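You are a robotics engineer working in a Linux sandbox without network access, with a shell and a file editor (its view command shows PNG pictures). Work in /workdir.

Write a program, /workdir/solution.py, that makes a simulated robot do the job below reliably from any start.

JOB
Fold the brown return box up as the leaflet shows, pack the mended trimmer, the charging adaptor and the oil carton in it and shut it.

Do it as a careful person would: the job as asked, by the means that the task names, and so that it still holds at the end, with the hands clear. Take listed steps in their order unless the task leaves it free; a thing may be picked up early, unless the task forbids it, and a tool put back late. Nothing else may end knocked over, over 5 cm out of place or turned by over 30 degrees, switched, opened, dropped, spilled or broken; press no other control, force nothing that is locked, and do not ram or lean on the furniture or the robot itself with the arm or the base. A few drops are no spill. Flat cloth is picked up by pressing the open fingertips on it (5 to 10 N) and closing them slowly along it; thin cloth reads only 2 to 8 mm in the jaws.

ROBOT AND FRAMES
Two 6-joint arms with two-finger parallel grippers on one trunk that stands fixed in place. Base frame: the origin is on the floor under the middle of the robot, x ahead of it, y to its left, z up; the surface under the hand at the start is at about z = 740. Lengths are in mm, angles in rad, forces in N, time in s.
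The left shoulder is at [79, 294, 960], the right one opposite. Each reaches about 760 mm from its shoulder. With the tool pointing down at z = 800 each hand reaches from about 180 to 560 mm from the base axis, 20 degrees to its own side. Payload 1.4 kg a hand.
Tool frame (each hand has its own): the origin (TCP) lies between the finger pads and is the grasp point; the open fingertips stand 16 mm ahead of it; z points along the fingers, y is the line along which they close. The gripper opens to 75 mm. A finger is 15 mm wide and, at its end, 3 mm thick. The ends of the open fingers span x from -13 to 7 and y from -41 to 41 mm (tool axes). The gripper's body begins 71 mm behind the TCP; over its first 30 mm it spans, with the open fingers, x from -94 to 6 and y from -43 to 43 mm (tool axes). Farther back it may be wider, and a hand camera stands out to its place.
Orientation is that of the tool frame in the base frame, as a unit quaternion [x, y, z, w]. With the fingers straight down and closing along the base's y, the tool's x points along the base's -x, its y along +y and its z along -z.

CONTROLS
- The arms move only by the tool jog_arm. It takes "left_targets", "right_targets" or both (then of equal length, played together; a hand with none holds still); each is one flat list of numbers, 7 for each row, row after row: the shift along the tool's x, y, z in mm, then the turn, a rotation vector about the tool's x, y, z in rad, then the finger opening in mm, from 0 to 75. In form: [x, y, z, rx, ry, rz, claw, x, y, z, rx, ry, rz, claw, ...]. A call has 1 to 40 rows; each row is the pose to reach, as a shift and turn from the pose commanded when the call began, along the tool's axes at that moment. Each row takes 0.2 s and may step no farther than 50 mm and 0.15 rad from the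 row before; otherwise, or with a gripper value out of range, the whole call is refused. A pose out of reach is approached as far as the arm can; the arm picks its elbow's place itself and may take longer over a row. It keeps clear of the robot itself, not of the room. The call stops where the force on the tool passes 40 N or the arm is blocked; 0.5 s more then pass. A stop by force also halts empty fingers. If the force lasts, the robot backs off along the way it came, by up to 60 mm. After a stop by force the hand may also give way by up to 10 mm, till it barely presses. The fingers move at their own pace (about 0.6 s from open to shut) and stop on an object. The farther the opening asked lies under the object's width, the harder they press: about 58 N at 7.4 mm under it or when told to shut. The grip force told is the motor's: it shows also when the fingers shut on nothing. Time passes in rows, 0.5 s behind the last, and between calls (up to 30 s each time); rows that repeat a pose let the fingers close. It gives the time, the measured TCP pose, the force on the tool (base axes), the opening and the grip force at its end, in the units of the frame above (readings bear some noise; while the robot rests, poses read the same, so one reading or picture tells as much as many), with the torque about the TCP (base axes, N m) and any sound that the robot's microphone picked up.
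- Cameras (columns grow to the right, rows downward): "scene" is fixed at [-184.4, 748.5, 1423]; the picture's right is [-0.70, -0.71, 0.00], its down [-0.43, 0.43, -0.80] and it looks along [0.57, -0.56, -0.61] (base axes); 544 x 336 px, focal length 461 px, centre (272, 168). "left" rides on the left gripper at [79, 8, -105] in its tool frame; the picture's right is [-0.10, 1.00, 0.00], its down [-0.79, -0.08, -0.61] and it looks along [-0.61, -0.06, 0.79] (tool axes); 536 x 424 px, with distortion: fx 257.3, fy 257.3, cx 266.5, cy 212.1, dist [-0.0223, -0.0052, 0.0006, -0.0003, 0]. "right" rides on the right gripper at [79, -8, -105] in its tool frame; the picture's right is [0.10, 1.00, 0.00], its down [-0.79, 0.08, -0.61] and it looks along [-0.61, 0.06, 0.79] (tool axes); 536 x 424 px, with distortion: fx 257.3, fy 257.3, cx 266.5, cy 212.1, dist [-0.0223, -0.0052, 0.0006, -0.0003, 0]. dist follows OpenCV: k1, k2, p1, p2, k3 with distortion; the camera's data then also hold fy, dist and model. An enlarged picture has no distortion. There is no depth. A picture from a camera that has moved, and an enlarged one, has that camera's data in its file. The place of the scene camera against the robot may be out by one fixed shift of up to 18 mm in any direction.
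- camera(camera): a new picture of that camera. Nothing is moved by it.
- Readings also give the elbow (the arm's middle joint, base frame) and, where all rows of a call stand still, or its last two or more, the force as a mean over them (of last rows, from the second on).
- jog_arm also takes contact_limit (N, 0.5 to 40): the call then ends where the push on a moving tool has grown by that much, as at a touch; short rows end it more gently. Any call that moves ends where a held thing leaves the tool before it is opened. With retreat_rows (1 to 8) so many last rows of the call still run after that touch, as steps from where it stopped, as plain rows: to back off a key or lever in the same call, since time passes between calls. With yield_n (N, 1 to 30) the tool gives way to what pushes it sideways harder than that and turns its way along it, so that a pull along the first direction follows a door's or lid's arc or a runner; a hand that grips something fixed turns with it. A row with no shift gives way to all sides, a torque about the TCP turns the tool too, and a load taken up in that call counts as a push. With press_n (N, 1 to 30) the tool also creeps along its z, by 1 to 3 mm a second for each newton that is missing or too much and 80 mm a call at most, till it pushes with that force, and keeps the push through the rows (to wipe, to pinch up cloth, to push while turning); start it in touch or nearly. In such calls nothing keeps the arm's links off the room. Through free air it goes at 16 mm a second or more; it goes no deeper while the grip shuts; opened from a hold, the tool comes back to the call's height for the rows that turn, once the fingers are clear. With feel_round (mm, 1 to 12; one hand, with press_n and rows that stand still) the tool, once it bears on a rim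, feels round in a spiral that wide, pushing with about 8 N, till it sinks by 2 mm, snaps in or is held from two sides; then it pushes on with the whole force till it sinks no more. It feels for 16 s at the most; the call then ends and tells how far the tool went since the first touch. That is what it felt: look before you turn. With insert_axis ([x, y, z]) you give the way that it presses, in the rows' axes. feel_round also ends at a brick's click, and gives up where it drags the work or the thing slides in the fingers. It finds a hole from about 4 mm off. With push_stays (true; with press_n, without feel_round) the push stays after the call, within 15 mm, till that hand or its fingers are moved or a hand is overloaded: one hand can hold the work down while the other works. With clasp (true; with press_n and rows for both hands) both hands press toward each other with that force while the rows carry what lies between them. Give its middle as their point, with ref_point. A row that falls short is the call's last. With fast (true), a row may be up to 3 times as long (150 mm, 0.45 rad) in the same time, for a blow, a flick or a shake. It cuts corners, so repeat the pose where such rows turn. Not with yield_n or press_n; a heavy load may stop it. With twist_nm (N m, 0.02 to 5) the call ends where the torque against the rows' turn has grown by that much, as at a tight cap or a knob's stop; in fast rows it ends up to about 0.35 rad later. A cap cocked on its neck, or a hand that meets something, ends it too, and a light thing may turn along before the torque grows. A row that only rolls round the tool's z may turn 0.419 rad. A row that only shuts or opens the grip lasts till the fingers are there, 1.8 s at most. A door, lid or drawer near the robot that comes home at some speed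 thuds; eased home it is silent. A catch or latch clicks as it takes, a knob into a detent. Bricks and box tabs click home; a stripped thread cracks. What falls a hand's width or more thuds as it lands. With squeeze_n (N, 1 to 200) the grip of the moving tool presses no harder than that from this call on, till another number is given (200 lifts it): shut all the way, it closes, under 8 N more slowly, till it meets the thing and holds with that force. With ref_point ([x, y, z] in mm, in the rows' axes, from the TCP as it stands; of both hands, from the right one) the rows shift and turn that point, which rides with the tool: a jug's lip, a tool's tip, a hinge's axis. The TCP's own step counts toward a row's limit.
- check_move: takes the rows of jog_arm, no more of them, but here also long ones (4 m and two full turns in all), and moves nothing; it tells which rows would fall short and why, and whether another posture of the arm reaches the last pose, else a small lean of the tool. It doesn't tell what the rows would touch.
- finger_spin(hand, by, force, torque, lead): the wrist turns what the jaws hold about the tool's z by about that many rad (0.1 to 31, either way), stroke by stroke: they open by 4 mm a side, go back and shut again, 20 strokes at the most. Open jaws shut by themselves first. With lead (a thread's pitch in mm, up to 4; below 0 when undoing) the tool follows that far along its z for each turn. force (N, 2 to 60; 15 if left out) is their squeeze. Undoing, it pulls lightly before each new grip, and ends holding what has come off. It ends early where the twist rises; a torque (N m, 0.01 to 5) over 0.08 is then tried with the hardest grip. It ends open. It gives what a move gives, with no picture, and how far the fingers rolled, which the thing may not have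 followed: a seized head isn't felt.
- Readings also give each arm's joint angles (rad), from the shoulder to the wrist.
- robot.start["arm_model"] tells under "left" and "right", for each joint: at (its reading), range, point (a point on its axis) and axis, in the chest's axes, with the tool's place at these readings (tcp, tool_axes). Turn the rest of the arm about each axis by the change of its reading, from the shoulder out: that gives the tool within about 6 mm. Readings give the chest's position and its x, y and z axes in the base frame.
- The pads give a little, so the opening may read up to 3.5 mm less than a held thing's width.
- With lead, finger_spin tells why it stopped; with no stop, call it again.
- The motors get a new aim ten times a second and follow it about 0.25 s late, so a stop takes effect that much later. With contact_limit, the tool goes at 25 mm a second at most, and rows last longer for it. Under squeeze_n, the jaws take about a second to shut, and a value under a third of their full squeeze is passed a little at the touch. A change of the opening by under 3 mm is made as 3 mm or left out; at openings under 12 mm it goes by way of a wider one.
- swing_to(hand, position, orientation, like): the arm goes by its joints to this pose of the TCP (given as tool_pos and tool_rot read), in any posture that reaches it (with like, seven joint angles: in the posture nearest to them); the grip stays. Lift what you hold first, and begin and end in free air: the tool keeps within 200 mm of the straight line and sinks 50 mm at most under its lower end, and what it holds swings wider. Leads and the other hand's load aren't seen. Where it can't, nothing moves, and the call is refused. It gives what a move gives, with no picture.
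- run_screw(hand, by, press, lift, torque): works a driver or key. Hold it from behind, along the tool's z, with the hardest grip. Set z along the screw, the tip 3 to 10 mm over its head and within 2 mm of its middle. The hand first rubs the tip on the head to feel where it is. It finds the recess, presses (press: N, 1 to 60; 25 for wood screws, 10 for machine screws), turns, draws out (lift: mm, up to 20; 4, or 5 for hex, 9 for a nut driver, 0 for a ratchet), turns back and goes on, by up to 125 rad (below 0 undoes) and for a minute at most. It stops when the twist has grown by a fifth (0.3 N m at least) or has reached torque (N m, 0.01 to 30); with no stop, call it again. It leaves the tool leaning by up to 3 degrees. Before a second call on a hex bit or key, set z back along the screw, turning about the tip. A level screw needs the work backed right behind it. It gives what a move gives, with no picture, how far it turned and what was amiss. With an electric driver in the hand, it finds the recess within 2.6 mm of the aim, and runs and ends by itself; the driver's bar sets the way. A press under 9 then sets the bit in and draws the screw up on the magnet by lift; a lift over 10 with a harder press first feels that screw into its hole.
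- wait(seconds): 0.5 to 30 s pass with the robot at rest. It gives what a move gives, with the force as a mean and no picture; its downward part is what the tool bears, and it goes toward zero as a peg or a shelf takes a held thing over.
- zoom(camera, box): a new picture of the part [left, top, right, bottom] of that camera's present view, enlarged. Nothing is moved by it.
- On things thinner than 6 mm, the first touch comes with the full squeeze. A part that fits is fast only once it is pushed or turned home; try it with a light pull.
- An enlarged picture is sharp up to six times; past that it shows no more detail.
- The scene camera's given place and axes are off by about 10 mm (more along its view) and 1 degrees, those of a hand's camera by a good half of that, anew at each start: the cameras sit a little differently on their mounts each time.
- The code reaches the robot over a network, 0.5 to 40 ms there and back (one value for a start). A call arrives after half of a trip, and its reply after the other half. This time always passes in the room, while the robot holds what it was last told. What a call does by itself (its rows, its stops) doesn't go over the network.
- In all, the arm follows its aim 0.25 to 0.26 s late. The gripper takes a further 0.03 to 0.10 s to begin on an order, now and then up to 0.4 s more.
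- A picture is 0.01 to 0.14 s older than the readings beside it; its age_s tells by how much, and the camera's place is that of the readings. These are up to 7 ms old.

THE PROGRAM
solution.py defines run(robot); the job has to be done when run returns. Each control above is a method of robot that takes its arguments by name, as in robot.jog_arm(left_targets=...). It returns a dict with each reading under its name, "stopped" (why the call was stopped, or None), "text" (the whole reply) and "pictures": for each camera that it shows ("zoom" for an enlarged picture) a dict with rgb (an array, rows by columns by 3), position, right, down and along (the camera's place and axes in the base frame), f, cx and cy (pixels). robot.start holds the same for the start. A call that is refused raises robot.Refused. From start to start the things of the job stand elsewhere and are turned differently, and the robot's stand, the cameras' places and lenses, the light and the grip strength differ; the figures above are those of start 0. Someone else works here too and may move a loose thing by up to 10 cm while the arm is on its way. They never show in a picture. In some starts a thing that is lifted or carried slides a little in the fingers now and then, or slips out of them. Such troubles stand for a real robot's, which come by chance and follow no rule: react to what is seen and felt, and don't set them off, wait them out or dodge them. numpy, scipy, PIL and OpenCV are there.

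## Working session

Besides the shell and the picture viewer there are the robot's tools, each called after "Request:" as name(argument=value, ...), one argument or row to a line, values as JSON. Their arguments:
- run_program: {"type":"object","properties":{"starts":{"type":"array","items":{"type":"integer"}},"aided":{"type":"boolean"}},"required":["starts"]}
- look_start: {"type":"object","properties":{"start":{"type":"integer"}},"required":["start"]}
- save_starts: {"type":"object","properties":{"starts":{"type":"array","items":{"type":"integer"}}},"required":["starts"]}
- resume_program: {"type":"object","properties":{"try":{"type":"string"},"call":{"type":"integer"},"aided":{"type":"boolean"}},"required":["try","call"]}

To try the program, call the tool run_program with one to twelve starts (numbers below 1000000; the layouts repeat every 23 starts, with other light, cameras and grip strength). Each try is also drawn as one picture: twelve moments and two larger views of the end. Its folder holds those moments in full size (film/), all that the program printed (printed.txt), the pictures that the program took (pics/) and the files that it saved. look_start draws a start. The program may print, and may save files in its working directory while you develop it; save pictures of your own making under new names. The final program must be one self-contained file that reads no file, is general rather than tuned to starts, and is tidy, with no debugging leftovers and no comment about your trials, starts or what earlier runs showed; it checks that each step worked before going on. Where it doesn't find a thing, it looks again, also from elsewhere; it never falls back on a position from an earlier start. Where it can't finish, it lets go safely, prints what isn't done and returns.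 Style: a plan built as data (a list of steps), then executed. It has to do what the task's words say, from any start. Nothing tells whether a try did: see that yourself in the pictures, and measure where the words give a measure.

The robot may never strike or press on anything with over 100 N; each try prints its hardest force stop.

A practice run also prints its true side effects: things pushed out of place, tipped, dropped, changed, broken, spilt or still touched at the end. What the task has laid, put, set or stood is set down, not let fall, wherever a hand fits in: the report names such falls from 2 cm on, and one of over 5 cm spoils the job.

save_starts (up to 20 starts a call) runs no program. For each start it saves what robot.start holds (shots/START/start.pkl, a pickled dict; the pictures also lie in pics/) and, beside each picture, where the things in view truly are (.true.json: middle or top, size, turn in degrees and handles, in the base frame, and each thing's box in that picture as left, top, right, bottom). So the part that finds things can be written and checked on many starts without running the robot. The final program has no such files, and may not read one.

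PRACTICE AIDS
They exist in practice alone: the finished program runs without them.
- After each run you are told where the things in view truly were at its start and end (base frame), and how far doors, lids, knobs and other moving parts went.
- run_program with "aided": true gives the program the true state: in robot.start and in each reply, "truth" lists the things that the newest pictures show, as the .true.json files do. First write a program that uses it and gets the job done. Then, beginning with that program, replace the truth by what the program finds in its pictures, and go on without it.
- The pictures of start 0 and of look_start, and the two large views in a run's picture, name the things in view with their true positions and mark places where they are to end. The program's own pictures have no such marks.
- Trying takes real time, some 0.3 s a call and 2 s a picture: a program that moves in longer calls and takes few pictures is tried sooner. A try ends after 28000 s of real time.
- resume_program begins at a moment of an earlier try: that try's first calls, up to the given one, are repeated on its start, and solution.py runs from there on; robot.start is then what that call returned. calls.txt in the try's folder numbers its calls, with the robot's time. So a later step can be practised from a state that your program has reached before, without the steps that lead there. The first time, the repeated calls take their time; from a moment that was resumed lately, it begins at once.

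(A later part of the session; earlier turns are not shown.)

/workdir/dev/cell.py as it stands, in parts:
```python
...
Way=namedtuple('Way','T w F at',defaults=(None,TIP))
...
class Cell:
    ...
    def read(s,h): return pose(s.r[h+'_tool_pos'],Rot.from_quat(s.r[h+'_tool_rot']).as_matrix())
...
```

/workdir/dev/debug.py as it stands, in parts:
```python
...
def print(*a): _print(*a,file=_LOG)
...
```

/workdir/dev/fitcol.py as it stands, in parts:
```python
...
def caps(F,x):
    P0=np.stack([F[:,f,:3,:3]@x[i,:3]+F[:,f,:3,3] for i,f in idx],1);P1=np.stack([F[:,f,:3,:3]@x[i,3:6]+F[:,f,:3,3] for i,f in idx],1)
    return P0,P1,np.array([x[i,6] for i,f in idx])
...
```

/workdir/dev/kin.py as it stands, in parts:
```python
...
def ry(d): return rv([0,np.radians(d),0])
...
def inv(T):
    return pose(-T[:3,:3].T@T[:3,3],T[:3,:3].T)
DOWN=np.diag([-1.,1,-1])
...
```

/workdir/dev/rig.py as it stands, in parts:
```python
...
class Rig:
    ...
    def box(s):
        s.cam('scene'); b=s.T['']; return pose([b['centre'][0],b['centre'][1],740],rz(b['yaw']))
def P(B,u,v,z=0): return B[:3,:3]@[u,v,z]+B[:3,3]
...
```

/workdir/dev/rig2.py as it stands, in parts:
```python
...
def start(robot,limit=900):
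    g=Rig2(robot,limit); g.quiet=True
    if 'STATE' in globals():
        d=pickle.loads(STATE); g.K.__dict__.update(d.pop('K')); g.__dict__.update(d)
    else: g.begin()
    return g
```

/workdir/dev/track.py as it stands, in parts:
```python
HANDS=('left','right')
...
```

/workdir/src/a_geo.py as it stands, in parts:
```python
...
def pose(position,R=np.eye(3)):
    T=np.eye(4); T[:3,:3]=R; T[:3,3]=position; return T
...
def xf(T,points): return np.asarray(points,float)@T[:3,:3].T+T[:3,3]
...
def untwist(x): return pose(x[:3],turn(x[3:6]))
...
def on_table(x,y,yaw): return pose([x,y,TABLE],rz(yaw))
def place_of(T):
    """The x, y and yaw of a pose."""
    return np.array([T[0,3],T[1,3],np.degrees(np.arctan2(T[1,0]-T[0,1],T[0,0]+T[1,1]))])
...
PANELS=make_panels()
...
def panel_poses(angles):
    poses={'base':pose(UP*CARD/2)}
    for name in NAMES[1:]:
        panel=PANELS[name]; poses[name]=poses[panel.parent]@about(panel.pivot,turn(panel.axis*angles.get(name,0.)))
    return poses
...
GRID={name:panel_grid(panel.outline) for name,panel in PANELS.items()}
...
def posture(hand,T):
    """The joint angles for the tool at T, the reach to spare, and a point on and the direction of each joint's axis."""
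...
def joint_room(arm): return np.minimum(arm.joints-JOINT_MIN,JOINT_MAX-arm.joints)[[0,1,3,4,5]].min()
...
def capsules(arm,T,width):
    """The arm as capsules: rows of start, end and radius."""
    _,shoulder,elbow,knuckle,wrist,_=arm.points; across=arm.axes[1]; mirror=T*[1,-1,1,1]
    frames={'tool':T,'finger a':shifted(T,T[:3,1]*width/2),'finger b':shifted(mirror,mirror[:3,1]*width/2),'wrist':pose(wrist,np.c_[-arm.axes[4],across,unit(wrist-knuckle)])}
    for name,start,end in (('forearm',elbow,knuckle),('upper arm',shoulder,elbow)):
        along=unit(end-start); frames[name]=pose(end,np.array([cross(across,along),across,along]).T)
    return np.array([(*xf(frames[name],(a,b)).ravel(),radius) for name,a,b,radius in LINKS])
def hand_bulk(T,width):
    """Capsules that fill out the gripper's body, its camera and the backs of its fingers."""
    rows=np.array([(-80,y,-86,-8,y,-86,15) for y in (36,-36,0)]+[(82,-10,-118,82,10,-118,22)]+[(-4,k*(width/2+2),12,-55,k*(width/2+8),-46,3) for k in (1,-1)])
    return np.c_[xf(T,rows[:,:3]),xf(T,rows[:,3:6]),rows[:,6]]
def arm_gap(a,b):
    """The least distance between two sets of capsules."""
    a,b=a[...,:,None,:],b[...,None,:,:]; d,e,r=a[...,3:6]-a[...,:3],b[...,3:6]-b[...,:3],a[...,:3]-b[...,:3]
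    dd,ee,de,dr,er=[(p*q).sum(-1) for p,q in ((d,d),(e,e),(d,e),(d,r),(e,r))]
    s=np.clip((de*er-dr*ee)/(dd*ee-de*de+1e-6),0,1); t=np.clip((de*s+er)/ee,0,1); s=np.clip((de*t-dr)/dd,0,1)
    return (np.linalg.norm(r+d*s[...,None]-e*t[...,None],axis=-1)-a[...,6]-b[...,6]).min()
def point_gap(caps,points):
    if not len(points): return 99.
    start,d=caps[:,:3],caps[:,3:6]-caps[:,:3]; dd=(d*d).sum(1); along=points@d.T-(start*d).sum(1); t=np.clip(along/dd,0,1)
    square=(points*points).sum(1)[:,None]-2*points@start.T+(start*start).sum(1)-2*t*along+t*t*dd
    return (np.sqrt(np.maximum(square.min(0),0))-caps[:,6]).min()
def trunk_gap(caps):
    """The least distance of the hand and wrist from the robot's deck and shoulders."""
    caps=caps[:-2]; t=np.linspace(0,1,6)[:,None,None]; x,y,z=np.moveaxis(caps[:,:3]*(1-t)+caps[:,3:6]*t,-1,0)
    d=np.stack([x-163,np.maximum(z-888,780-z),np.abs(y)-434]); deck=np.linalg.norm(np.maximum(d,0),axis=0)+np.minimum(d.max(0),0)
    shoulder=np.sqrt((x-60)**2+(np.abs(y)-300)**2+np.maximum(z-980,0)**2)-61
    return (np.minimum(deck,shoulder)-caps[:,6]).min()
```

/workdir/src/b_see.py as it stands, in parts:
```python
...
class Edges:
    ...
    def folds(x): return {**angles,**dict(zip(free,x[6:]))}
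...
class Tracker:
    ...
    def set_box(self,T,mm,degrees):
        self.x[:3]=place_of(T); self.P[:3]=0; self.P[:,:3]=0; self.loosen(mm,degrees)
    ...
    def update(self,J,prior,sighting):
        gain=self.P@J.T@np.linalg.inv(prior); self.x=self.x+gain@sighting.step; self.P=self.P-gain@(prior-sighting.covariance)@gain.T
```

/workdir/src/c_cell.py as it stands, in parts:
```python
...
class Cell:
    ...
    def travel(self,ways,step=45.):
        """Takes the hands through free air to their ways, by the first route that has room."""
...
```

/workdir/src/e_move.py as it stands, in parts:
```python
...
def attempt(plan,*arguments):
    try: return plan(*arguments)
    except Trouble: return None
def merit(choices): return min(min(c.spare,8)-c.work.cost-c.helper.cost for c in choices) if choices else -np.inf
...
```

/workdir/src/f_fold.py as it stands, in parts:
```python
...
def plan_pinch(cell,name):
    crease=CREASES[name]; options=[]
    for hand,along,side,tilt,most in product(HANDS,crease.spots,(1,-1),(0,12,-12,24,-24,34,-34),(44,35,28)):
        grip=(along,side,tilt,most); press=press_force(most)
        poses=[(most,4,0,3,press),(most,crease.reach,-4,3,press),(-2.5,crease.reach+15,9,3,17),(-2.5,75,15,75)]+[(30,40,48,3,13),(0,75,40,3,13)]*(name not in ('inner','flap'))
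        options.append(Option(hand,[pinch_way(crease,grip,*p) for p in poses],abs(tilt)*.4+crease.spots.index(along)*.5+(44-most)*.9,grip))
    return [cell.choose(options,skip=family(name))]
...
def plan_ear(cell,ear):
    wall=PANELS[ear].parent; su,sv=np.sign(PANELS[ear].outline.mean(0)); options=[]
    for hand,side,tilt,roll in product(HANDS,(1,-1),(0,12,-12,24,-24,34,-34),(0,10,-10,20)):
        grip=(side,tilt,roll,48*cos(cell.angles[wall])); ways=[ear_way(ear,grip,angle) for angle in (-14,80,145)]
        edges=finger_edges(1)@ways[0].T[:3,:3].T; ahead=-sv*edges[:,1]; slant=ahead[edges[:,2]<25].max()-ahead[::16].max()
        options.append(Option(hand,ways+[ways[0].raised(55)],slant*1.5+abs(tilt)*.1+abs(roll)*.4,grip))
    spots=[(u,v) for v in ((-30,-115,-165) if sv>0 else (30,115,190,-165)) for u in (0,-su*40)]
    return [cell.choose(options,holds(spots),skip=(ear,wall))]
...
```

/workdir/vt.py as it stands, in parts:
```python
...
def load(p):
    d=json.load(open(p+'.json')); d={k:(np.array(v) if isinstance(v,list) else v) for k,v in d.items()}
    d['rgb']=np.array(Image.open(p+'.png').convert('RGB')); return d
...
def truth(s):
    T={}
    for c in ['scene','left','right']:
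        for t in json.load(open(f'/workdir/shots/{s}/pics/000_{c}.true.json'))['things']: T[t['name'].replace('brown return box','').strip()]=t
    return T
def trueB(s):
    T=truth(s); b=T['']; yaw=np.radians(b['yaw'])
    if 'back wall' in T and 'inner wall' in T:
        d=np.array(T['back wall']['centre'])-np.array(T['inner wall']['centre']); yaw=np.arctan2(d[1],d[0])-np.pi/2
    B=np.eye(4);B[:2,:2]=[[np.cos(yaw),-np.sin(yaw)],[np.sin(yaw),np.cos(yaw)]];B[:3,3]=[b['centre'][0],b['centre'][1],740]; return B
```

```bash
    cell.locate(other,{'front':(30,94)})
    if cell.clicks<2 or cell.angles['front']<80:
        cell.angles['top']=10; raise Trouble('the tabs have not clicked home')
E
cat > src/g_lid.py <<'E'
SECTION('The lid')
LID=('lid','flap','near wing','far wing')
PUSH=[(12,0),(22,5),(38,10),(56,14),(74,17),(87,22),(86,34),(85,46),(87,57)]
def lid_pose(back,lid): return panel_poses({'back':back,'lid':lid})['lid']
def wing_way(grip,total,width=0.):
    """The jaws on a wing, with the lid raised by this angle."""
    su,side,v,last=grip; lean=min(total,last); L=lid_pose(total*.62,total*.38)
    R=frame(EV*sin(lean)-UP*cos(lean)+su*.14*EU*cos(total-lean),side*unit(EU+su*.14*L[:3,2])); return Way(pose(xf(L,[su*93.5,v,23]),R),width)
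def push_way(grip,back,lid,off=0.):
    """The shut fingers behind the lid's far edge."""
    u,yaw,first,tilt=grip; total=back+lid; lean=np.interp(total,(70,130),(first,34)); R=rx(-lean)@rz(yaw)@DOWN@ry(-tilt)
    corner=xf(lid_pose(back,lid),[u,301,-CARD/2]); depth=min(np.interp(total,(100,146),(45,96)),corner[2]-6)
    face=rx(max(total,99-lean)); at=WEDGE[(WEDGE[:4]@R.T@face@UP).argmax()]
    return Way(placed(corner-face@(EV*depth+UP*off),R,at),0.,None,at)
def corner_way(grip,lean,width):
    """The front fingertip on the lid, which stands ajar, and the rear one behind the back wall."""
    u,yaw,_,tilt=grip; return astride((u,1 if yaw==0 else -1,tilt),xf(lid_pose(90,57),[u,204.6,-CARD/2])[1:],-lean,width,-1)
def fork_way(grip,ajar,flap):
    """The front fingertip on the flap's face, the rear one over the lid."""
    P=panel_poses({'back':90,'lid':90-ajar,'flap':flap})['flap']; return astride(grip,xf(P,[0,329,-CARD/2])[1:],max(52-ajar,30),38.,-1)
def press_way(grip,ajar,lean=24,width=62):
    """The rear fingertip on the lid, near its front edge."""
    return astride(grip,xf(lid_pose(90,90-ajar),[0,275,-CARD/2])[1:],lean,width)
def rim_holds(cell):
    """Options for holding the box by its front rim, clear of the lid as that comes over."""
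    points=np.concatenate([xf(cell.box(),card_points({**cell.angles,'back':88,'lid':lid},HEM+('near','far'))) for lid in (35,45,55,62)]); options=[]
    for hand,u,side,lean,tilt in product(HANDS,(-30,-55,0),(1,-1),(34,27,20),(0,12,-12,24,-24)):
        way=astride((u,side,tilt),(-83,55),lean).pushing(np.array([0,4.,-15]))
        options.append(Option(hand,[way,way.raised(60)],abs(tilt)*.2+abs(lean-27)*.3+abs(u+30)*.05,(u,side,tilt,lean)))
    return [rating.option for rating in cell.ranked(options,points,30)]
def plan_lid(cell):
    lifts,pushes,forks=[],[],[]; back,lid=max(cell.angles['back'],17),cell.angles['lid']; skip=LID[1:]+HEM+tuple(ITEMS)
    for hand,su,side,v,last in product(HANDS,(1,-1),(1,-1),(235,220),(48,40,32)):
        grip=(su,side,v,last); first=wing_way(grip,0,40)
        lifts.append(Option(hand,[first,wing_way(grip,last),wing_way(grip,last+20),first.raised(60)],(48-last)*.5+(235-v)*.1,grip))
    if cell.angles['back']>10: lifts=cell.parked()
    lift=cell.choose(lifts,rim_holds(cell),skip,skip); hand,other=lift.work.hand,lift.helper.hand
    for u,yaw,first,tilt in product((0,30,-30),(0,180),(48,42,36),(0,12,-12,24,-24)):
        grip=(u,yaw,first,tilt); start=push_way(grip,back,lid,25)
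        pushes.append(Option(hand,[corner_way(grip,40,75),start.moved(25*EV).raised(110),start.moved(25*EV),push_way(grip,56,14),push_way(grip,86,20)],(48-first)*.5+abs(u)*.1+abs(tilt)*.3,grip))
    for grip in product((0,25,-25),(1,-1),(0,12,-12,24,-24)):
        forks.append(Option(other,[fork_way(grip,33,40).raised(20),fork_way(grip,22,104),fork_way(grip,12,101),press_way(grip,0).pushing(-12*UP)],abs(grip[0])*.15+abs(grip[2])*.3,grip))
    ratings=cell.ranked(pushes,cell.obstacles(LID+('back',)),20); corners=[r.option._replace(ways=r.option.ways[:1],cost=r.option.cost+max(4-r.room,0)) for r in ratings]
    return [lift,cell.choose(corners,forks,NAMES+list(ITEMS),NAMES+list(ITEMS))]
def hold_rim(cell,option):
    """Presses the shut fingertips on the front rim. Returns where they stand."""
    hand,hold=option.hand,option.ways[0]; cell.go(hand,hold.raised(30),rest=2,squeeze_n=50); free=hold.raised(0).moved(cell.settle(hand,hold.raised(8),axes=(1,1,0)))
    cell.move(hand,free,free.pushing(-8*UP),free.pushing(hold.force),step=6,rest=1); return free
def lift_lid(cell,hand,grip):
    """Swings the lid up by a wing, so that it stays off the table."""
    cell.locate(hand); first=wing_way(grip,0,40); first=first.moved(cell.settle(hand,first.raised(45))); top=grip[-1]+20
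    cell.move(hand,first,step=12,rest=1); cell.move(hand,first.opened(0),rest=6,squeeze_n=14)
    if not .8<cell.width(hand)<8: raise Trouble('the wing is not in the fingers')
    ways=[wing_way(grip,total).pushing(rx(total)@UP*np.interp(total,(0,15,90),(0,1,2.2))) for total in np.arange(5,top+1,5)]
    cell.angles['back']=17; last=wing_way(grip,22,40)
    if not (cell.move(hand,*ways,step=15,rest=10) and cell.move(hand,*[way.raised(0) for way in ways[:3:-1]],step=15,rest=1)): raise Trouble('the wing slips from the fingers')
    cell.move(hand,last,rest=3); cell.go(hand,Way(last.T@pose([0,0,-60]),75),step=15,rest=1); cell.locate(hand,{'back':(0,40),'lid':(-8,14)})
    if cell.angles['back']<9: raise Trouble('the lid does not stay up')
def push_lid(cell,hand,grip):
    """Pushes the lid over till it stands ajar, and backs the back wall."""
    back,lid=cell.angles['back'],cell.angles['lid']; start=push_way(grip,back,lid).moved(50*EV)
    cell.travel({hand:start.raised(110)}); cell.go(hand,start,start.moved(-35*EV),step=20,squeeze_n=50)
    push=cell.follow(hand,[push_way(grip,*folds) for folds in PUSH if sum(folds)>back+lid+3],most=8,within=6,step=12)
    cell.follow(hand,[corner_way(grip,28,0),corner_way(grip,28,75),corner_way(grip,40,75)],push*.5,most=4,within=3,step=12); cell.angles.update(back=89,lid=57)
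def tuck(cell,hand,grip,hold):
    """Guides the flap in behind the front wall and presses the lid down."""
    above=fork_way(grip,33,40).raised(20); flap=cell.angles['flap']; cell.move(hand,hold,step=15)
    cell.go(hand,hold.raised(8),hold.moved([0,-70,10]),above.moved(-95*EV),above,rest=1); cell.look(hand,{'lid':(30,80)})
    if cell.angles['lid']<45: raise Trouble('the lid does not come over')
    push=cell.follow(hand,[fork_way(grip,33,flap-20)],most=4,within=3,step=12)
    push=cell.follow(hand,[fork_way(grip,*folds) for folds in ((29,flap),(26,90),(22,108),(17,108),(12,104))],push,most=8,within=3,step=8,squeeze_n=40)
    cell.follow(hand,[press_way(grip,11,32,42),press_way(grip,10)],push*.5,most=8,within=4,step=12)
    cell.follow(hand,[press_way(grip,5).pushing(-5*UP),press_way(grip,-.5).pushing(-6*UP)],most=10,within=1.5,step=6)
def shut_lid(cell):
    """Shuts the lid with its wings and its flap inside the box."""
    lift,shut=arrange(cell,plan_lid,-6) if cell.angles['back']<=10 else plan_lid(cell); hand,other=lift.work.hand,lift.helper.hand; corner,fork=shut.work.grip,shut.helper.grip
    cell.travel({hand:lift.work.ways[-1],other:lift.helper.ways[1].opened(75)}); cell.locate(other); hold=hold_rim(cell,lift.helper)
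    if cell.angles['back']<=10: lift_lid(cell,hand,lift.work.grip)
    push_lid(cell,hand,corner); away=corner_way(corner,40,75); free=press_way(fork,0)
    try: tuck(cell,other,fork,hold)
    finally:
        cell.move(hand,away.moved(20*EV),away.moved([0,60,60])); now=Way(inv(cell.box())@cell.true(other),cell.opening[other])
        cell.move(other,now,now.moved([0,-10,20]),step=6); cell.move(other,free.moved([0,-130,90]).opened(75),rest=1); cell.wait(3)
        cell.angles.update(back=88,lid=90); cell.locate(other,{'lid':(10,100),'back':(30,94)})
    if cell.angles['back']+cell.angles['lid']<174: raise Trouble('the lid does not stay shut')
E
cat > src/h_run.py <<'E'
SECTION('The job')
Step=namedtuple('Step','words action arguments')
PLAN=[Step('find the blank and the things to pack',survey,()),
    Step('fold both sides up',fold_sides,()),
    *[Step('turn the %s in'%ear,fold_ear,(ear,)) for ear in ('far back ear','near back ear','far front ear','near front ear')],
    Step('crease the inner wall',crease_inner_wall,()),
    Step('fold the front wall up and over the ears',lock_front_wall,()),
    *[Step('fold the %s up'%wing,fold_up,(wing,84,92,168)) for wing in ('far wing','near wing')],
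    Step('fold the flap up',fold_up,('flap',52)),
    *[Step('pack the %s'%name,pack,(name,)) for name in ('oil carton','trimmer','adaptor')],
    Step('shut the lid',shut_lid,())]
def stand_clear(cell):
    """Lets go and takes both hands away from the box."""
    for hand in HANDS:
        if cell.true(hand)[2,3]<TABLE+110: cell.back_off(hand)
    attempt(cell.travel,{hand:Way(inv(cell.box())@PARK[hand][0],75) for hand in HANDS})
def perform(cell,step,tries=4):
    """Does a step, going on from the box's present state after any trouble. False if it cannot be done."""
    for _ in range(tries):
        try:
            step.action(cell,*step.arguments); return True
        except (Trouble,cell.robot.Refused) as trouble:
            print('Trouble while trying to %s: %s.'%(step.words,trouble)); stand_clear(cell); attempt(cell.locate,'left')
    return False
def run(robot):
    cell=Cell(robot); left=list(PLAN)
    while left and perform(cell,left[0]): left.pop(0)
    stand_clear(cell); print('Not done: %s.'%'; '.join(step.words for step in left) if left else 'The box is packed and shut.')
E
python3 - <<'E'
s=open('/workdir/src/c_cell.py').read()
s=s.replace("""    def choose(self,work""","""    def parked(self): return [Option(hand,[Way(inv(self.box())@T,75)],2.*i,None) for hand in HANDS for i,T in enumerate(PARK[hand])]
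    def choose(self,work""")
s=s.replace("helpers=helpers or [Option(hand,[Way(inv(self.box())@T,75)],3.*i,None) for hand in HANDS for i,T in enumerate(PARK[hand])]","helpers=self.parked() if helpers is None else helpers")
s=s.replace("def travel(self,ways,skip=(),**options):","def travel(self,ways,step=45.,hang=0.):")
s=s.replace("points=self.obstacles(skip); start=dict","points=self.obstacles(); start=dict")
s=s.replace("step=45,rest=1,**options):","step=step,rest=1):")
s=s.replace("def travel(self,ways,step=45.,hang=0.):","def travel(self,ways,step=45.):")
open('/workdir/src/c_cell.py','w').write(s)
s=open('/workdir/src/e_move.py').read().replace(",step=25,hang=height)",",step=25)").replace("HOME=np.array([415,125,4.])","HOME=np.array([415,125,4.])\nPACKING=np.array([415,95,4.])")
open('/workdir/src/e_move.py','w').write(s)
s=open('/workdir/src/a_geo.py').read().replace("from scipy.spatial.transform","from scipy.spatial.distance import cdist\nfrom scipy.spatial.transform")
open('/workdir/src/a_geo.py','w').write(s)
s=open('/workdir/ts.py').read()
s=s.replace("for f in 'a_geo.py b_see.py c_cell.py d_survey.py'.split()","for f in sorted(os.listdir('src')) if f.endswith('.py')").replace("import sys,","import os,sys,")
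a=s.index("    def s3(h,n)"); b=s.index("    c.sight=s2")
s=s[:a]+"""    def s3(v,cam,n):
        f=spot(v,cam,n); log.append('%s%.2f'%(n[0],f[1])); return f
"""+s[b:]
s=s.replace("log.append('%s%d/%.2f'%(a[0][0] if not k.get('search') else '>',g.good,g.share)); ","")
open('/workdir/ts.py','w').write(s)
E
python3 ts.py | cut -c1-170; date
```

```text
0 box [ 3.2  2.2 -0.4] edge 240.0 foot [[648, 73], [644, 507]] {'t': [-9, -1, 0], 'a': [-10, -2, -2], 'o': [3, 11, -1]} n 2 2s
     t0.94 t0.75 t0.00 t0.00 a0.00 a0.00 a0.95 a0.69 o0.96 o0.91 o0.95 o0.95
2 box [ 1.1 -2.9  0.4] edge 170.0 foot [[548, 20], [622, 444]] {'t': [-1, -1, -1], 'a': [-10, 3, -2], 'o': [-16, 4, 4]} n 3 3s
     t0.66 t0.80 t0.97 t0.71 a0.82 a0.89 a0.00 a0.00 o0.97 o0.36 o0.00 o0.00 t0.66 t0.80 t0.97 t0.71 t0.97 t0.71 a0.82 a0.89 a0.00 a0.00 a0.00 a0.00 o0.97 o0.36 o0.00 o0.
7 box [ 0.5  4.1 -0. ] edge 240.0 foot [[653, 103], [676, 532]] {'t': [18, -2, 3], 'a': [-8, -5, -2], 'o': [3, 1, 0]} n 2 2s
     t0.94 t0.64 t0.50 t0.36 a0.96 a0.97 a0.00 a0.97 o0.68 o0.85 o0.93 o0.91
8 box [-2.5  5.1  0.5] edge 285.0 foot [[683, -170], [701, 254]] {'t': [1, 2, 0], 'a': [-18, -2, 1], 'o': [-1, 3, 0]} n 2 1s
     t0.82 t0.64 t0.89 t0.73 a0.00 a0.94 a0.00 a0.25 o0.94 o0.00 o0.00 o0.96
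10 box [ 1.8  4.5 -0. ] edge 190.0 foot [[537, -5], [631, 415]] {'t': [-4, 2, -1], 'a': [-16, -3, -1]} n 5 3s
     t0.00 t0.82 t0.00 t0.00 a0.00 a0.97 a0.00 a0.00 o0.00 o0.00 o0.00 o0.00 t0.00 t0.82 t0.00 t0.00 t0.00 t0.00 a0.00 a0.97 a0.00 a0.00 a0.00 a0.00 o0.00 o0.00 o0.00 o0.
11 box [-2.  -4.6  0.1] edge 275.0 foot [[780, -75], [727, 350]] {'t': [-1, 0, -1], 'a': [-5, -3, 0], 'o': [1, -1, 1]} n 2 1s
     t0.78 t0.00 t0.91 t0.74 a0.94 a0.76 a0.98 a0.93 o0.65 o0.86 o0.97 o0.92
12 box [-2.6  5.4  0.5] edge 290.0 foot [[687, -51], [737, 376]] {'t': [4, -2, -1], 'a': [-11, 1, 0], 'o': [-2, -6, 3]} n 2 2s
     t0.13 t0.00 t0.96 t0.62 a0.77 a0.67 a0.79 a0.72 o0.00 o0.93 o0.92 o0.90
14 box [ 2.  -4.5 -0.5] edge 285.0 foot [[770, -95], [744, 330]] {'t': [2, 0, 0], 'a': [-11, 0, 1], 'o': [-1, -4, 1]} n 2 2s
     t0.92 t0.74 t0.91 t0.96 a0.76 a0.80 a0.00 a0.92 o0.78 o0.96 o0.00 o0.00
15 box [ 2.1  3.7 -0.2] edge 190.0 foot [[643, -139], [599, 289]] {'t': [-2, 0, -1], 'a': [-5, -2, 1], 'o': [0, 3, 0]} n 3 3s
     t0.00 t0.81 t0.00 t0.00 a0.91 a0.93 a0.00 a0.00 o0.92 o0.94 o0.47 o0.36 t0.00 t0.81 t0.00 t0.00 t0.00 t0.00 a0.91 a0.93 a0.00 a0.00 a0.00 a0.00 o0.92 o0.94 o0.47 o0.
16 box [ 1.9 -5.2 -0.4] edge 330.0 foot [[818, 3], [744, 432]] {'t': [6, -1, 0], 'a': [-16, -2, 1], 'o': [0, -1, 0]} n 2 2s
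     t0.78 t0.71 t0.92 t0.75 a0.00 a0.68 a0.68 a0.59 o0.87 o0.92 o0.00 o0.92
19 box [2.1 2.9 0.1] edge 195.0 foot [[680, -84], [668, 340]] {'t': [2, 1, 0], 'a': [-8, -2, 1], 'o': [-1, -1, 0]} n 3 2s
     t0.89 t0.88 t0.89 t0.93 a0.00 a0.98 a0.00 a0.00 o0.91 o0.89 o0.00 o0.96 t0.89 t0.88 t0.89 t0.93 t0.89 t0.92 a0.00 a0.98 a0.00 a0.00 a0.00 a0.00 o0.91 o0.89 o0.00 o0.
20 box [0.2 0.9 0.3] edge 290.0 foot [[770, 35], [783, 455]] {'t': [2, -9, -2], 'a': [-13, 3, 3], 'o': [-1, -1, 0]} n 2 2s
     t0.86 t0.74 t0.76 t0.66 a0.96 a0.88 a0.00 a0.80 o0.00 o0.64 o0.97 o0.92
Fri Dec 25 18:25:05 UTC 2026
```

```bash
cd /workdir; cat > dry.py <<'E'
"""dry.py STARTS: plans the whole job on a mock robot"""
import os,sys,pickle,time,io,contextlib,traceback
os.environ['OMP_NUM_THREADS']=os.environ['OPENBLAS_NUM_THREADS']='1'
SECTION=lambda s:None
for f in sorted(os.listdir('src')):
    if f.endswith('.py'): exec(compile(open('src/'+f).read(),'src/'+f,'exec'))
from vt import truth,trueB
np.set_printoptions(precision=0,suppress=True,linewidth=200)
TN={'trimmer':'mended trimmer','adaptor':'charging adaptor','oil carton':'oil carton'}
ENV=pickle.load(open('tmp/env.pkl','rb')); V='-v' in sys.argv
def callers():
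    f=sys._getframe(1); out=[]
    while f: out.append(f); f=f.f_back
    return out
def within(name): return next((f for f in callers() if f.f_code.co_name==name),None)
class Mock:
    Refused=KeyboardInterrupt
    def __init__(m,s): m.start=pickle.load(open(f'shots/{s}/start.pkl','rb')); m.r=dict(m.start,stopped=None,text=''); m.n=m.rows=0
    def T(m,h): return pose(m.r[h+'_tool_pos'],Rotation.from_quat(m.r[h+'_tool_rot']).as_matrix())
    def jog_arm(m,**k):
        m.n+=1; T0={h:m.T(h) for h in HANDS}; T=dict(T0); w={h:m.r[h+'_width'] for h in HANDS}; rows={h:np.reshape(k[h+'_targets'],(-1,7)) for h in HANDS if h+'_targets' in k}; worst=[99]*4
        for h,r in rows.items():
            d=np.diff(np.r_[np.zeros((1,7)),r],axis=0); assert len(r)<=40 and np.linalg.norm(d[:,:3],axis=1).max()<50
        for i in range(len(list(rows.values())[0])):
            m.rows+=1
            for h in rows: r=rows[h][i]; T[h]=T0[h]@untwist(np.r_[r[:3],np.degrees(r[3:6])]); w[h]=r[6]
            arms={h:posture(h,T[h]) for h in HANDS}; caps={h:capsules(arms[h],T[h],w[h]) for h in HANDS}
            worst=np.minimum(worst,[arm_gap(*caps.values()),min(trunk_gap(caps[h]) for h in rows),min(min(joint_room(arms[h]),arms[h].reach) for h in rows),min(point_gap(np.r_[caps[h],hand_bulk(T[h],w[h])],m.leaflet) for h in rows)])
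        if (worst<[3,2,0,3]).any(): print('  !%s'%'<'.join(f.f_code.co_name for f in callers()[2:6] if f.f_code.co_name not in('move','play')),worst,end='')
        m.r=dict(m.r,text='click, click' if within('lock_front_wall') and within('lock_front_wall').f_locals.get('force')==29 else '')
        for h in HANDS:
            if h in rows:
                if w[h]<1 and (f:=within('carry')): w[h]=ITEMS[f.f_locals['name']].size[1]
                elif w[h]<1 and within('lift_lid'): w[h]=2.6
                elif w[h]==3: w[h]=9
                elif within('roll_up') and (k.get('squeeze_n') in(10,11,12) or k.get('swivel')): w[h]=50
            m.r[h+'_tool_pos']=T[h][:3,3]; m.r[h+'_tool_rot']=Rotation.from_matrix(T[h][:3,:3]).as_quat(); m.r[h+'_width']=w[h]
        return m.r
    def wait(m,**k): return m.r
class Dry(Cell):
    looks=0
    def view(c,h): c.looks+=1; c.views[h]=None
    def lag(c,h,way): return np.zeros(3)
    def spot(c,v,cam,name): return c.items[name],1.
    def look(c,h,folds=None,far=False):
        c.looks+=1; c.views[h]=None; a=c.angles
        for n in folds or ():
            if within('roll_up'): a[n]+=19
            elif f:=within('press_over'): a[n]=79 if n in('far','near') else 92
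            elif 'ear' in n and 'wide' in within('fold_ear').f_locals: a[n]=86
            elif n=='inner' and folds[n]==(0,120): a[n]=91
        return True
def survey(c):
    c.tracker.set_box(trueB(S),1,1); T=truth(S); c.__dict__.update(ENV[S]); c.items={n:on_table(*T[t]['centre'][:2],T[t]['yaw']) for n,t in TN.items()}; c.robot.leaflet=c.leaflet
    c.table[:]=(TABLE_X>c.table_edge)[:,None]&(TABLE_Y>-450)
    c.travel({hand:Way(inv(c.box())@pose([410,side*170,1010],DOWN@ry(-24)),75) for hand,side in zip(HANDS,(1,-1))})
PLAN[0]=PLAN[0]._replace(action=survey); _slide,_arrange,_aside=slide,arrange,set_aside
def slide(c,goal): print(' >%s'%place_of(goal),end=''); _slide(c,goal)
def set_aside(c,n): print(' aside:'+n[0],end=''); _aside(c,n); print(place_of(c.items[n]),end='')
def arrange(c,*a,**k):
    r=_arrange(c,*a,**k); print(' '+'+'.join(x.work.hand[0]+'%.0f/%.0f'%(x.spare,x.work.cost+x.helper.cost) for x in r),end='')
    if V: print([[g for g in o.grip or () if np.ndim(g)<2] for x in r for o in x[:2]],end='')
    return r
def one(s):
    global S; S=s; out=io.StringIO(); t=time.time()
    with contextlib.redirect_stdout(out):
        m=Mock(s); m.leaflet=ENV[s]['leaflet']; c=Dry(m); print(s,'edge %d'%ENV[s]['table_edge'],place_of(trueB(s)),end='')
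        for step in PLAN:
            w=step.words.split(); print('' if step.action is survey else ' |'+(''.join(x[0] for x in w[2:5]) if w[0] in('turn','fold') else w[2][:3]),end='')
            try: step.action(c,*step.arguments)
            except Trouble as e: print(' TROUBLE',e,end=''); break
            except Exception: print(traceback.format_exc()[-700:]); break
        print('  calls %d rows %d looks %d cpu %.0f'%(m.n,m.rows,c.looks,time.time()-t))
    return out.getvalue()
if __name__=='__main__':
    from multiprocessing import Pool
    with Pool(2) as P:
        for o in P.imap(one,[int(a) for a in sys.argv[1:] if a[0]!='-'] or sorted(ENV)): print(o,end='',flush=True)
E
timeout 550 python3 dry.py 8 19
```

```text
8 edge 285 [477.  83.  -2.] |su >[455. 125.  -4.] l7/10                                                              ~~~~~~~~~~~~^^^^^^^^^^^^^^^^^^^^^^^^^^^^^^^^^
  File "src/f_fold.py", line 30, in measure
    def measure(self,low,high): self.cell.locate(self.hand,{self.name:(max(low,-2),min(high,125))})
                                ~~~~~~~~~~~~~~~~^^^^^^^^^^^^^^^^^^^^^^^^^^^^^^^^^^^^^^^^^^^^^^^^^^^
  File "src/c_cell.py", line 187, in locate
    if self.look(hand,folds): return
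       ~~~~~~~~~^^^^^^^^^^^^
  File "/workdir/dry.py", line 50, in look
    elif 'ear' in n and 'wide' in within('fold_ear').f_locals: a[n]=86
                                  ^^^^^^^^^^^^^^^^^^^^^^^^^^^
AttributeError: 'NoneType' object has no attribute 'f_locals'

  calls 8 rows 93 looks 3 cpu 14
19 edge 195 [337.  33.  18.] |su l17/0 >[415. 125.   4.] l24/8                                                              ~~~~~~~~~~~~^^^^^^^^^^^^^^^^^^^^^^^^^^^^^^^^^
  File "src/f_fold.py", line 30, in measure
    def measure(self,low,high): self.cell.locate(self.hand,{self.name:(max(low,-2),min(high,125))})
                                ~~~~~~~~~~~~~~~~^^^^^^^^^^^^^^^^^^^^^^^^^^^^^^^^^^^^^^^^^^^^^^^^^^^
  File "src/c_cell.py", line 187, in locate
    if self.look(hand,folds): return
       ~~~~~~~~~^^^^^^^^^^^^
  File "/workdir/dry.py", line 50, in look
    elif 'ear' in n and 'wide' in within('fold_ear').f_locals: a[n]=86
                                  ^^^^^^^^^^^^^^^^^^^^^^^^^^^
AttributeError: 'NoneType' object has no attribute 'f_locals'

  calls 44 rows 308 looks 12 cpu 7
```

```bash
cd /workdir; sed -i "s/elif 'ear' in n and 'wide'/elif ' ear' in n and 'wide'/" dry.py; time timeout 570 python3 dry.py 8 19 0 16
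```

```text
8 edge 285 [477.  83.  -2.] |su >[455. 125.  -4.] l7/10 >[415. 125.   4.] l17/2 |fbe l25/3 |nbe l22/3 |ffe >[415.  95.   4.] >[415.  95.   4.] r25/15 |nfe r25/8 |inn >[415. 125.  -4.] l3/6 r24/4 |fwu r6/3+r-0/0  !lock_front_wall<one<worker [-3. 99.  5. 99.]  !lock_front_wall<one<worker [-5. 99.  5. 99.]  !lock_front_wall<one<worker [-5. 99.  5. 99.]  !go<lock_front_wall<one [ 1. 42. 43. 99.] |fwu l17/0  !travel<__init__<fold_up<one [-1. 80.  5. 99.] |nwu >[435.  95.  -4.] l13/9 |fu l17/1 |oil r6/7 |tri r7/6 |ada r2/3 |lid^^^^^^
  File "src/c_cell.py", line 114, in choose
    ratings=self.ranked(work,self.obstacles(skip)); points=self.obstacles(helper_skip); best,choice=-np.inf,None
                             ~~~~~~~~~~~~~~^^^^^^
  File "src/c_cell.py", line 85, in obstacles
    def obstacles(self,skip=()): return np.r_[xf(self.box(),card_points(self.angles,skip)),self.things(skip)]
                                                            ~~~~~~~~~~~^^^^^^^^^^^^^^^^^^
  File "src/a_geo.py", line 88, in card_points
    points=np.concatenate([xf(T,GRID[name]) for name,T in panel_poses(angles).items() if name not in skip]); return points[points[:,2]>above]
ValueError: need at least one array to concatenate

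  calls 352 rows 2601 looks 87 cpu 75
19 edge 195 [337.  33.  18.] |su l17/0 >[415. 125.   4.] l24/8 |fbe l25/3 |nbe l21/3 |ffe >[395.  95.  -4.] r25/7 |nfe >[415. 125.   4.] r25/8 |inn l3/6 r24/4 |fwu r11/3+r1/2  !lock_front_wall<one<worker [ 3. 99. 23. 99.]  !lock_front_wall<one<worker [-2. 99. 24. 99.]  !lock_front_wall<one<worker [ 1. 99. 24. 99.]  !lock_front_wall<one<worker [-5. 99. 23. 99.]  !go<lock_front_wall<one [ 1. 57. 46. 99.] |fwu l17/0  !travel<__init__<fold_up<one [-1. 79. 11. 99.] |nwu l9/0 |fu l17/1 |oil >[415.  95.   4.] r6/7 |tri r8/4 |ada r3/1 |lid^^^^^^
  File "src/c_cell.py", line 114, in choose
    ratings=self.ranked(work,self.obstacles(skip)); points=self.obstacles(helper_skip); best,choice=-np.inf,None
                             ~~~~~~~~~~~~~~^^^^^^
  File "src/c_cell.py", line 85, in obstacles
    def obstacles(self,skip=()): return np.r_[xf(self.box(),card_points(self.angles,skip)),self.things(skip)]
                                                            ~~~~~~~~~~~^^^^^^^^^^^^^^^^^^
  File "src/a_geo.py", line 88, in card_points
    points=np.concatenate([xf(T,GRID[name]) for name,T in panel_poses(angles).items() if name not in skip]); return points[points[:,2]>above]
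ValueError: need at least one array to concatenate

  calls 345 rows 2443 looks 85 cpu 46
0 edge 240 [436. 260. -13.] |su l5/0 l25/8 |fbe >[395. 125.  -4.] l25/3 |nbe l25/1 |ffe >[375. 185.  -4.] r19/6 |nfe >[395. 155.   4.] r25/8 |inn l3/6 r24/4 |fwu r11/4+r15/3 |fwu l17/0 |nwu >[415. 155.   4.] l6/0 |fu l17/1 |oil l6/7 |tri l8/1 |ada r2/7 |lid^^^^^^
  File "src/c_cell.py", line 114, in choose
    ratings=self.ranked(work,self.obstacles(skip)); points=self.obstacles(helper_skip); best,choice=-np.inf,None
                             ~~~~~~~~~~~~~~^^^^^^
  File "src/c_cell.py", line 85, in obstacles
    def obstacles(self,skip=()): return np.r_[xf(self.box(),card_points(self.angles,skip)),self.things(skip)]
                                                            ~~~~~~~~~~~^^^^^^^^^^^^^^^^^^
  File "src/a_geo.py", line 88, in card_points
    points=np.concatenate([xf(T,GRID[name]) for name,T in panel_poses(angles).items() if name not in skip]); return points[points[:,2]>above]
ValueError: need at least one array to concatenate

  calls 346 rows 2527 looks 85 cpu 39
16 edge 330 [489.  90.   7.] |su >[475. 125.  20.] l12/12 l12/11 |fbe l25/10 |nbe l25/11 |ffe >[455.  65.  -4.] r25/11 |nfe r25/8 |inn >[435. 125.   4.] l3/6 r24/4 |fwu >[455. 125.  -4.] r13/6+r-2/1  !lock_front_wall<one<worker [-5. 99.  6. 99.]  !lock_front_wall<one<worker [ 2. 99.  6. 99.]  !lock_front_wall<one<worker [-5. 99.  6. 99.]  !go<lock_front_wall<one [-4. 67. 52. 99.] |fwu >[455. 125.   4.]  !travel<slide<slide<arrange [-1. 70.  8. 99.] l1/0 |nwu >[475. 155.  -4.] l9/14 |fu l17/1 |oil >[455.  35.   4.] r5/7 |tri r8/4 |ada aside:a TROUBLE the arms do not reach there  calls 355 rows 2633 looks 87 cpu 72
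real	2m28.102s
user	3m51.039s
sys	0m0.135s
```

```bash
cd /workdir; grep -h "plan\|SET.*ear" runs/03[4-7]*/log.txt | cut -c1-110 | tail -24; grep -h "plan" runs/05[3-9]*/log.txt runs/06[23]*/log.txt | cut -c1-90 | sort | uniq -c | sort -rn | head -14; python3 - <<'E'
s=open('/workdir/src/a_geo.py').read()
s=s.replace("points=np.concatenate([xf(T,GRID[name]) for name,T in panel_poses(angles).items() if name not in skip])","points=np.concatenate([np.zeros((0,3))]+[xf(T,GRID[name]) for name,T in panel_poses(angles).items() if name not in skip])")
open('/workdir/src/a_geo.py','w').write(s)
E
cat > fmap.py <<'E'
from dry import *
import dry
SIDES={'far':79,'near':79}; EARS={e:86 for e in PANELS if e.endswith(' ear')}; FRONT={'front':90,'top':90,'inner':90,'far':89,'near':89}; W={'far wing':92,'near wing':92,'flap':58}
ST={'far':({},lambda c:plan_pinch(c,'far')),'near':({'far':79},lambda c:plan_pinch(c,'near')),
 **{k:(SIDES,lambda c,e=e:plan_ear(c,e)) for k,e in (('fbe','far back ear'),('nbe','near back ear'),('ffe','far front ear'),('nfe','near front ear'))},
 'inner':({**SIDES,**EARS},lambda c:plan_pinch(c,'inner')),'sweep':({**SIDES,**EARS,'inner':15},plan_sweep),'wall':({**SIDES,**EARS,'inner':91},plan_wall),
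 **{k:({**EARS,**FRONT},lambda c,e=e:plan_pinch(c,e)) for k,e in (('fw','far wing'),('nw','near wing'),('flap','flap'))},'lid':({**EARS,**FRONT,**W},plan_lid)}
def cellfor(p,a):
    c=Dry(Mock(13)); c.tracker.set_box(on_table(*p),1,1); c.angles.update(a); return c
def one(p):
    out=''
    for k in KEYS:
        a,f=ST[k]; r=attempt(f,cellfor(p,a)); out+='%s%3.0f  '%(r[0].work.hand[0],merit(r)) if r else '  --  '
        if V and r: out+=str([['%.0f'%x.spare]+[g for g in o.grip or () if np.ndim(g)<2] for x in r for o in x[:2]]).replace('np.float64','').replace('np.int64','')
    return '%4d %4d %3d  '%p+out
if __name__=='__main__':
    KEYS=sys.argv[1].split(',') if sys.argv[1]!='all' else list(ST); from multiprocessing import Pool
    print(' '*15+''.join('%-6s'%k for k in KEYS))
    with Pool(2) as P:
        for l in P.imap(one,list(product(*[eval(a) for a in sys.argv[2:5]]))): print(l,flush=True)
E
python3 fmap.py fbe,nbe,ffe,nfe [402] [128] [-2] -v; python3 fmap.py inner,sweep,wall,lid [402] [128] [-2] -v
```

```text
  plan right (-1, -34, 0, 7.674297009208077) | ((np.float64(-40.0), 115), 0, 0) spare 22 1.5s
  SET far front ear box 415,105,1 y-4 t0 nbe=2.4 ffe=81.1 far=79.5 fbe=80.9 near=79.6
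  plan right (1, 0, 0, 8.664918972026882) | ((0, 190), 0, 0) spare 25 2.0s
  SET near front ear box 429,110,2 y0 t0 nfe=6.3 near=79.7 nbe=2.3 fbe=80.8
  plan left (-1, 12, 0, 8.41760285241538) | ((0, -115), -60, 0) spare 25 0.9s
  SET far back ear box 401,113,2 y-1 t0 fbe=84.1 far=81.2 near=79.5
  plan left (1, 12, 0, 8.747305223623076) | ((0, -115), -60, 0) spare 23 1.2s
  SET near back ear box 401,112,2 y-1 t0 nbe=84.8 near=79.8 far=81.2 fbe=84.1
  plan right (-1, -34, 0, 7.343320141633829) | ((np.float64(-40.0), 115), 60, 0) spare 22 2.3s
  SET far front ear box 401,112,1 y-1 t0 nbe=84.8 ffe=86.5 far=79.9 fbe=84.0 near=79.7
  plan right (1, -34, 0, 8.58250632558478) | ((0, 115), -30, 0) spare 20 2.2s
  SET near front ear box 401,113,1 y-1 t0 nfe=85.0 nbe=84.7 fbe=84.0 near=80.0
  plan left (-20, -1, 12, 30) | None spare 5 0.6s
  SET inner 0.2 box 401,113,2 y-1 t0 nfe=85.0 ffe=86.5 near=80.0 far=79.8 nbe=84.7 fbe=84.0
  SET inner 7.3 box 400,120,2 y-1 t0 inner=7.5 nfe=84.8 ffe=86.3 near=79.9 far=79.8 nbe=84.6 fbe=83.9
  SET inner 12.0 box 400,128,2 y-2 t0 inner=12.1 nfe=84.7 ffe=86.2 near=79.9 far=79.8 nbe=84.5 fbe=83.8
  SET inner 15.900000000000002 box 400,132,2 y-2 t0 inner=16.1 nfe=84.6 ffe=86.1 near=79.8 far=79.8 nbe=84.4 f
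  SET inner 16.4 box 400,138,2 y-2 t0 inner=16.5 nfe=84.5 ffe=86.1 near=79.8 far=79.8 nbe=84.4 fbe=83.7
  SET inner 17.900000000000002 box 400,144,2 y-2 t0 inner=18.1 nfe=84.5 ffe=86.1 near=79.8 far=79.8 nbe=84.3 f
  plan right (-15, 1, 0) | ((0, 45), 60, 0) spare 10 1.5s
  plan left (-20, -1, 12, 44.0) | None spare 3 0.7s
  SET inner 0.2 box 401,113,2 y-1 t0 nfe=85 ffe=86 near=80 far=80 nbe=85 fbe=84
  plan right (0, 1, 0) | ((0, 25), 0, 20) spare 24 1.4s
  plan right (0, 1, 0) | ((0, 45), 60, 0) spare 10 1.6s
      1   plan right [180, -36, -90] | None spare 5 0.1s
      1   plan right [180, -36, -90] | None spare 4 0.2s
      1   plan right [180, -36, -90] | None spare 23 0.3s
      1   plan right [180, -30, -90] | None spare 25 0.2s
      1   plan right [0, -18, 90] | None spare 3 0.2s
      1   plan right [0, -12, 90] | None spare 2 0.2s
      1   plan left [225, 1, 0, 44.0] | None spare 17 0.7s
      1   plan left [225, 1, 0, 44.0] | None spare 17 0.5s
      1   plan left [225, 1, 0, 44.0] | None spare 13 1.1s
      1   plan left [225, -1, -24, 35.0] | None spare -3 1.3s
      1   plan left [1, -1, 235, 0, 48] | (-30, 1, 0, 27) spare 25 0.3s
      1   plan left [1, -1, 235, 0, 48] | (-30, 1, 0, 27) spare 25 0.2s
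      1   plan left [1, -1, 235, 0, 48] | (-30, 1, 0, 27) spare 20 0.2s
      1   plan left [1, -1, 235, 0, 48] | (-1, -1, -35, 34) spare 25 0.3s
               fbe   nbe   ffe   nfe   
 402  128  -2  l  5  [['25', -1, 12, 0, (9.158831778074155)], ['25', (0, -115), -60, 0]]l  7  [['25', 1, 0, 0, (9.158831778074155)], ['25', (0, -115), -60, 0]]r -2  [['25', -1, -34, 10, (9.158831778074155)], ['25', (0, 115), 60, 0]]r -4  [['25', 1, -34, 10, (9.158831778074155)], ['25', (0, 190), -90, 0]]
               inner sweep wall  lid   
 402  128  -2  l -3  [['3', -20, -1, 12, 44], ['3']]r  4  [['24', 0], ['24', (0, 25), 0, 20]]r  3  [['6', -55, (1), 24], ['6', (0, 60), 0, 0], ['10', -55, (1), 24], ['10', 80, 60, 0]]l  1  [['25', 1, -1, 235, 48], ['25', -30, 1, 0, 27], ['25', 0, 0, 48, 24], ['25', 0, 1, 0]]
```

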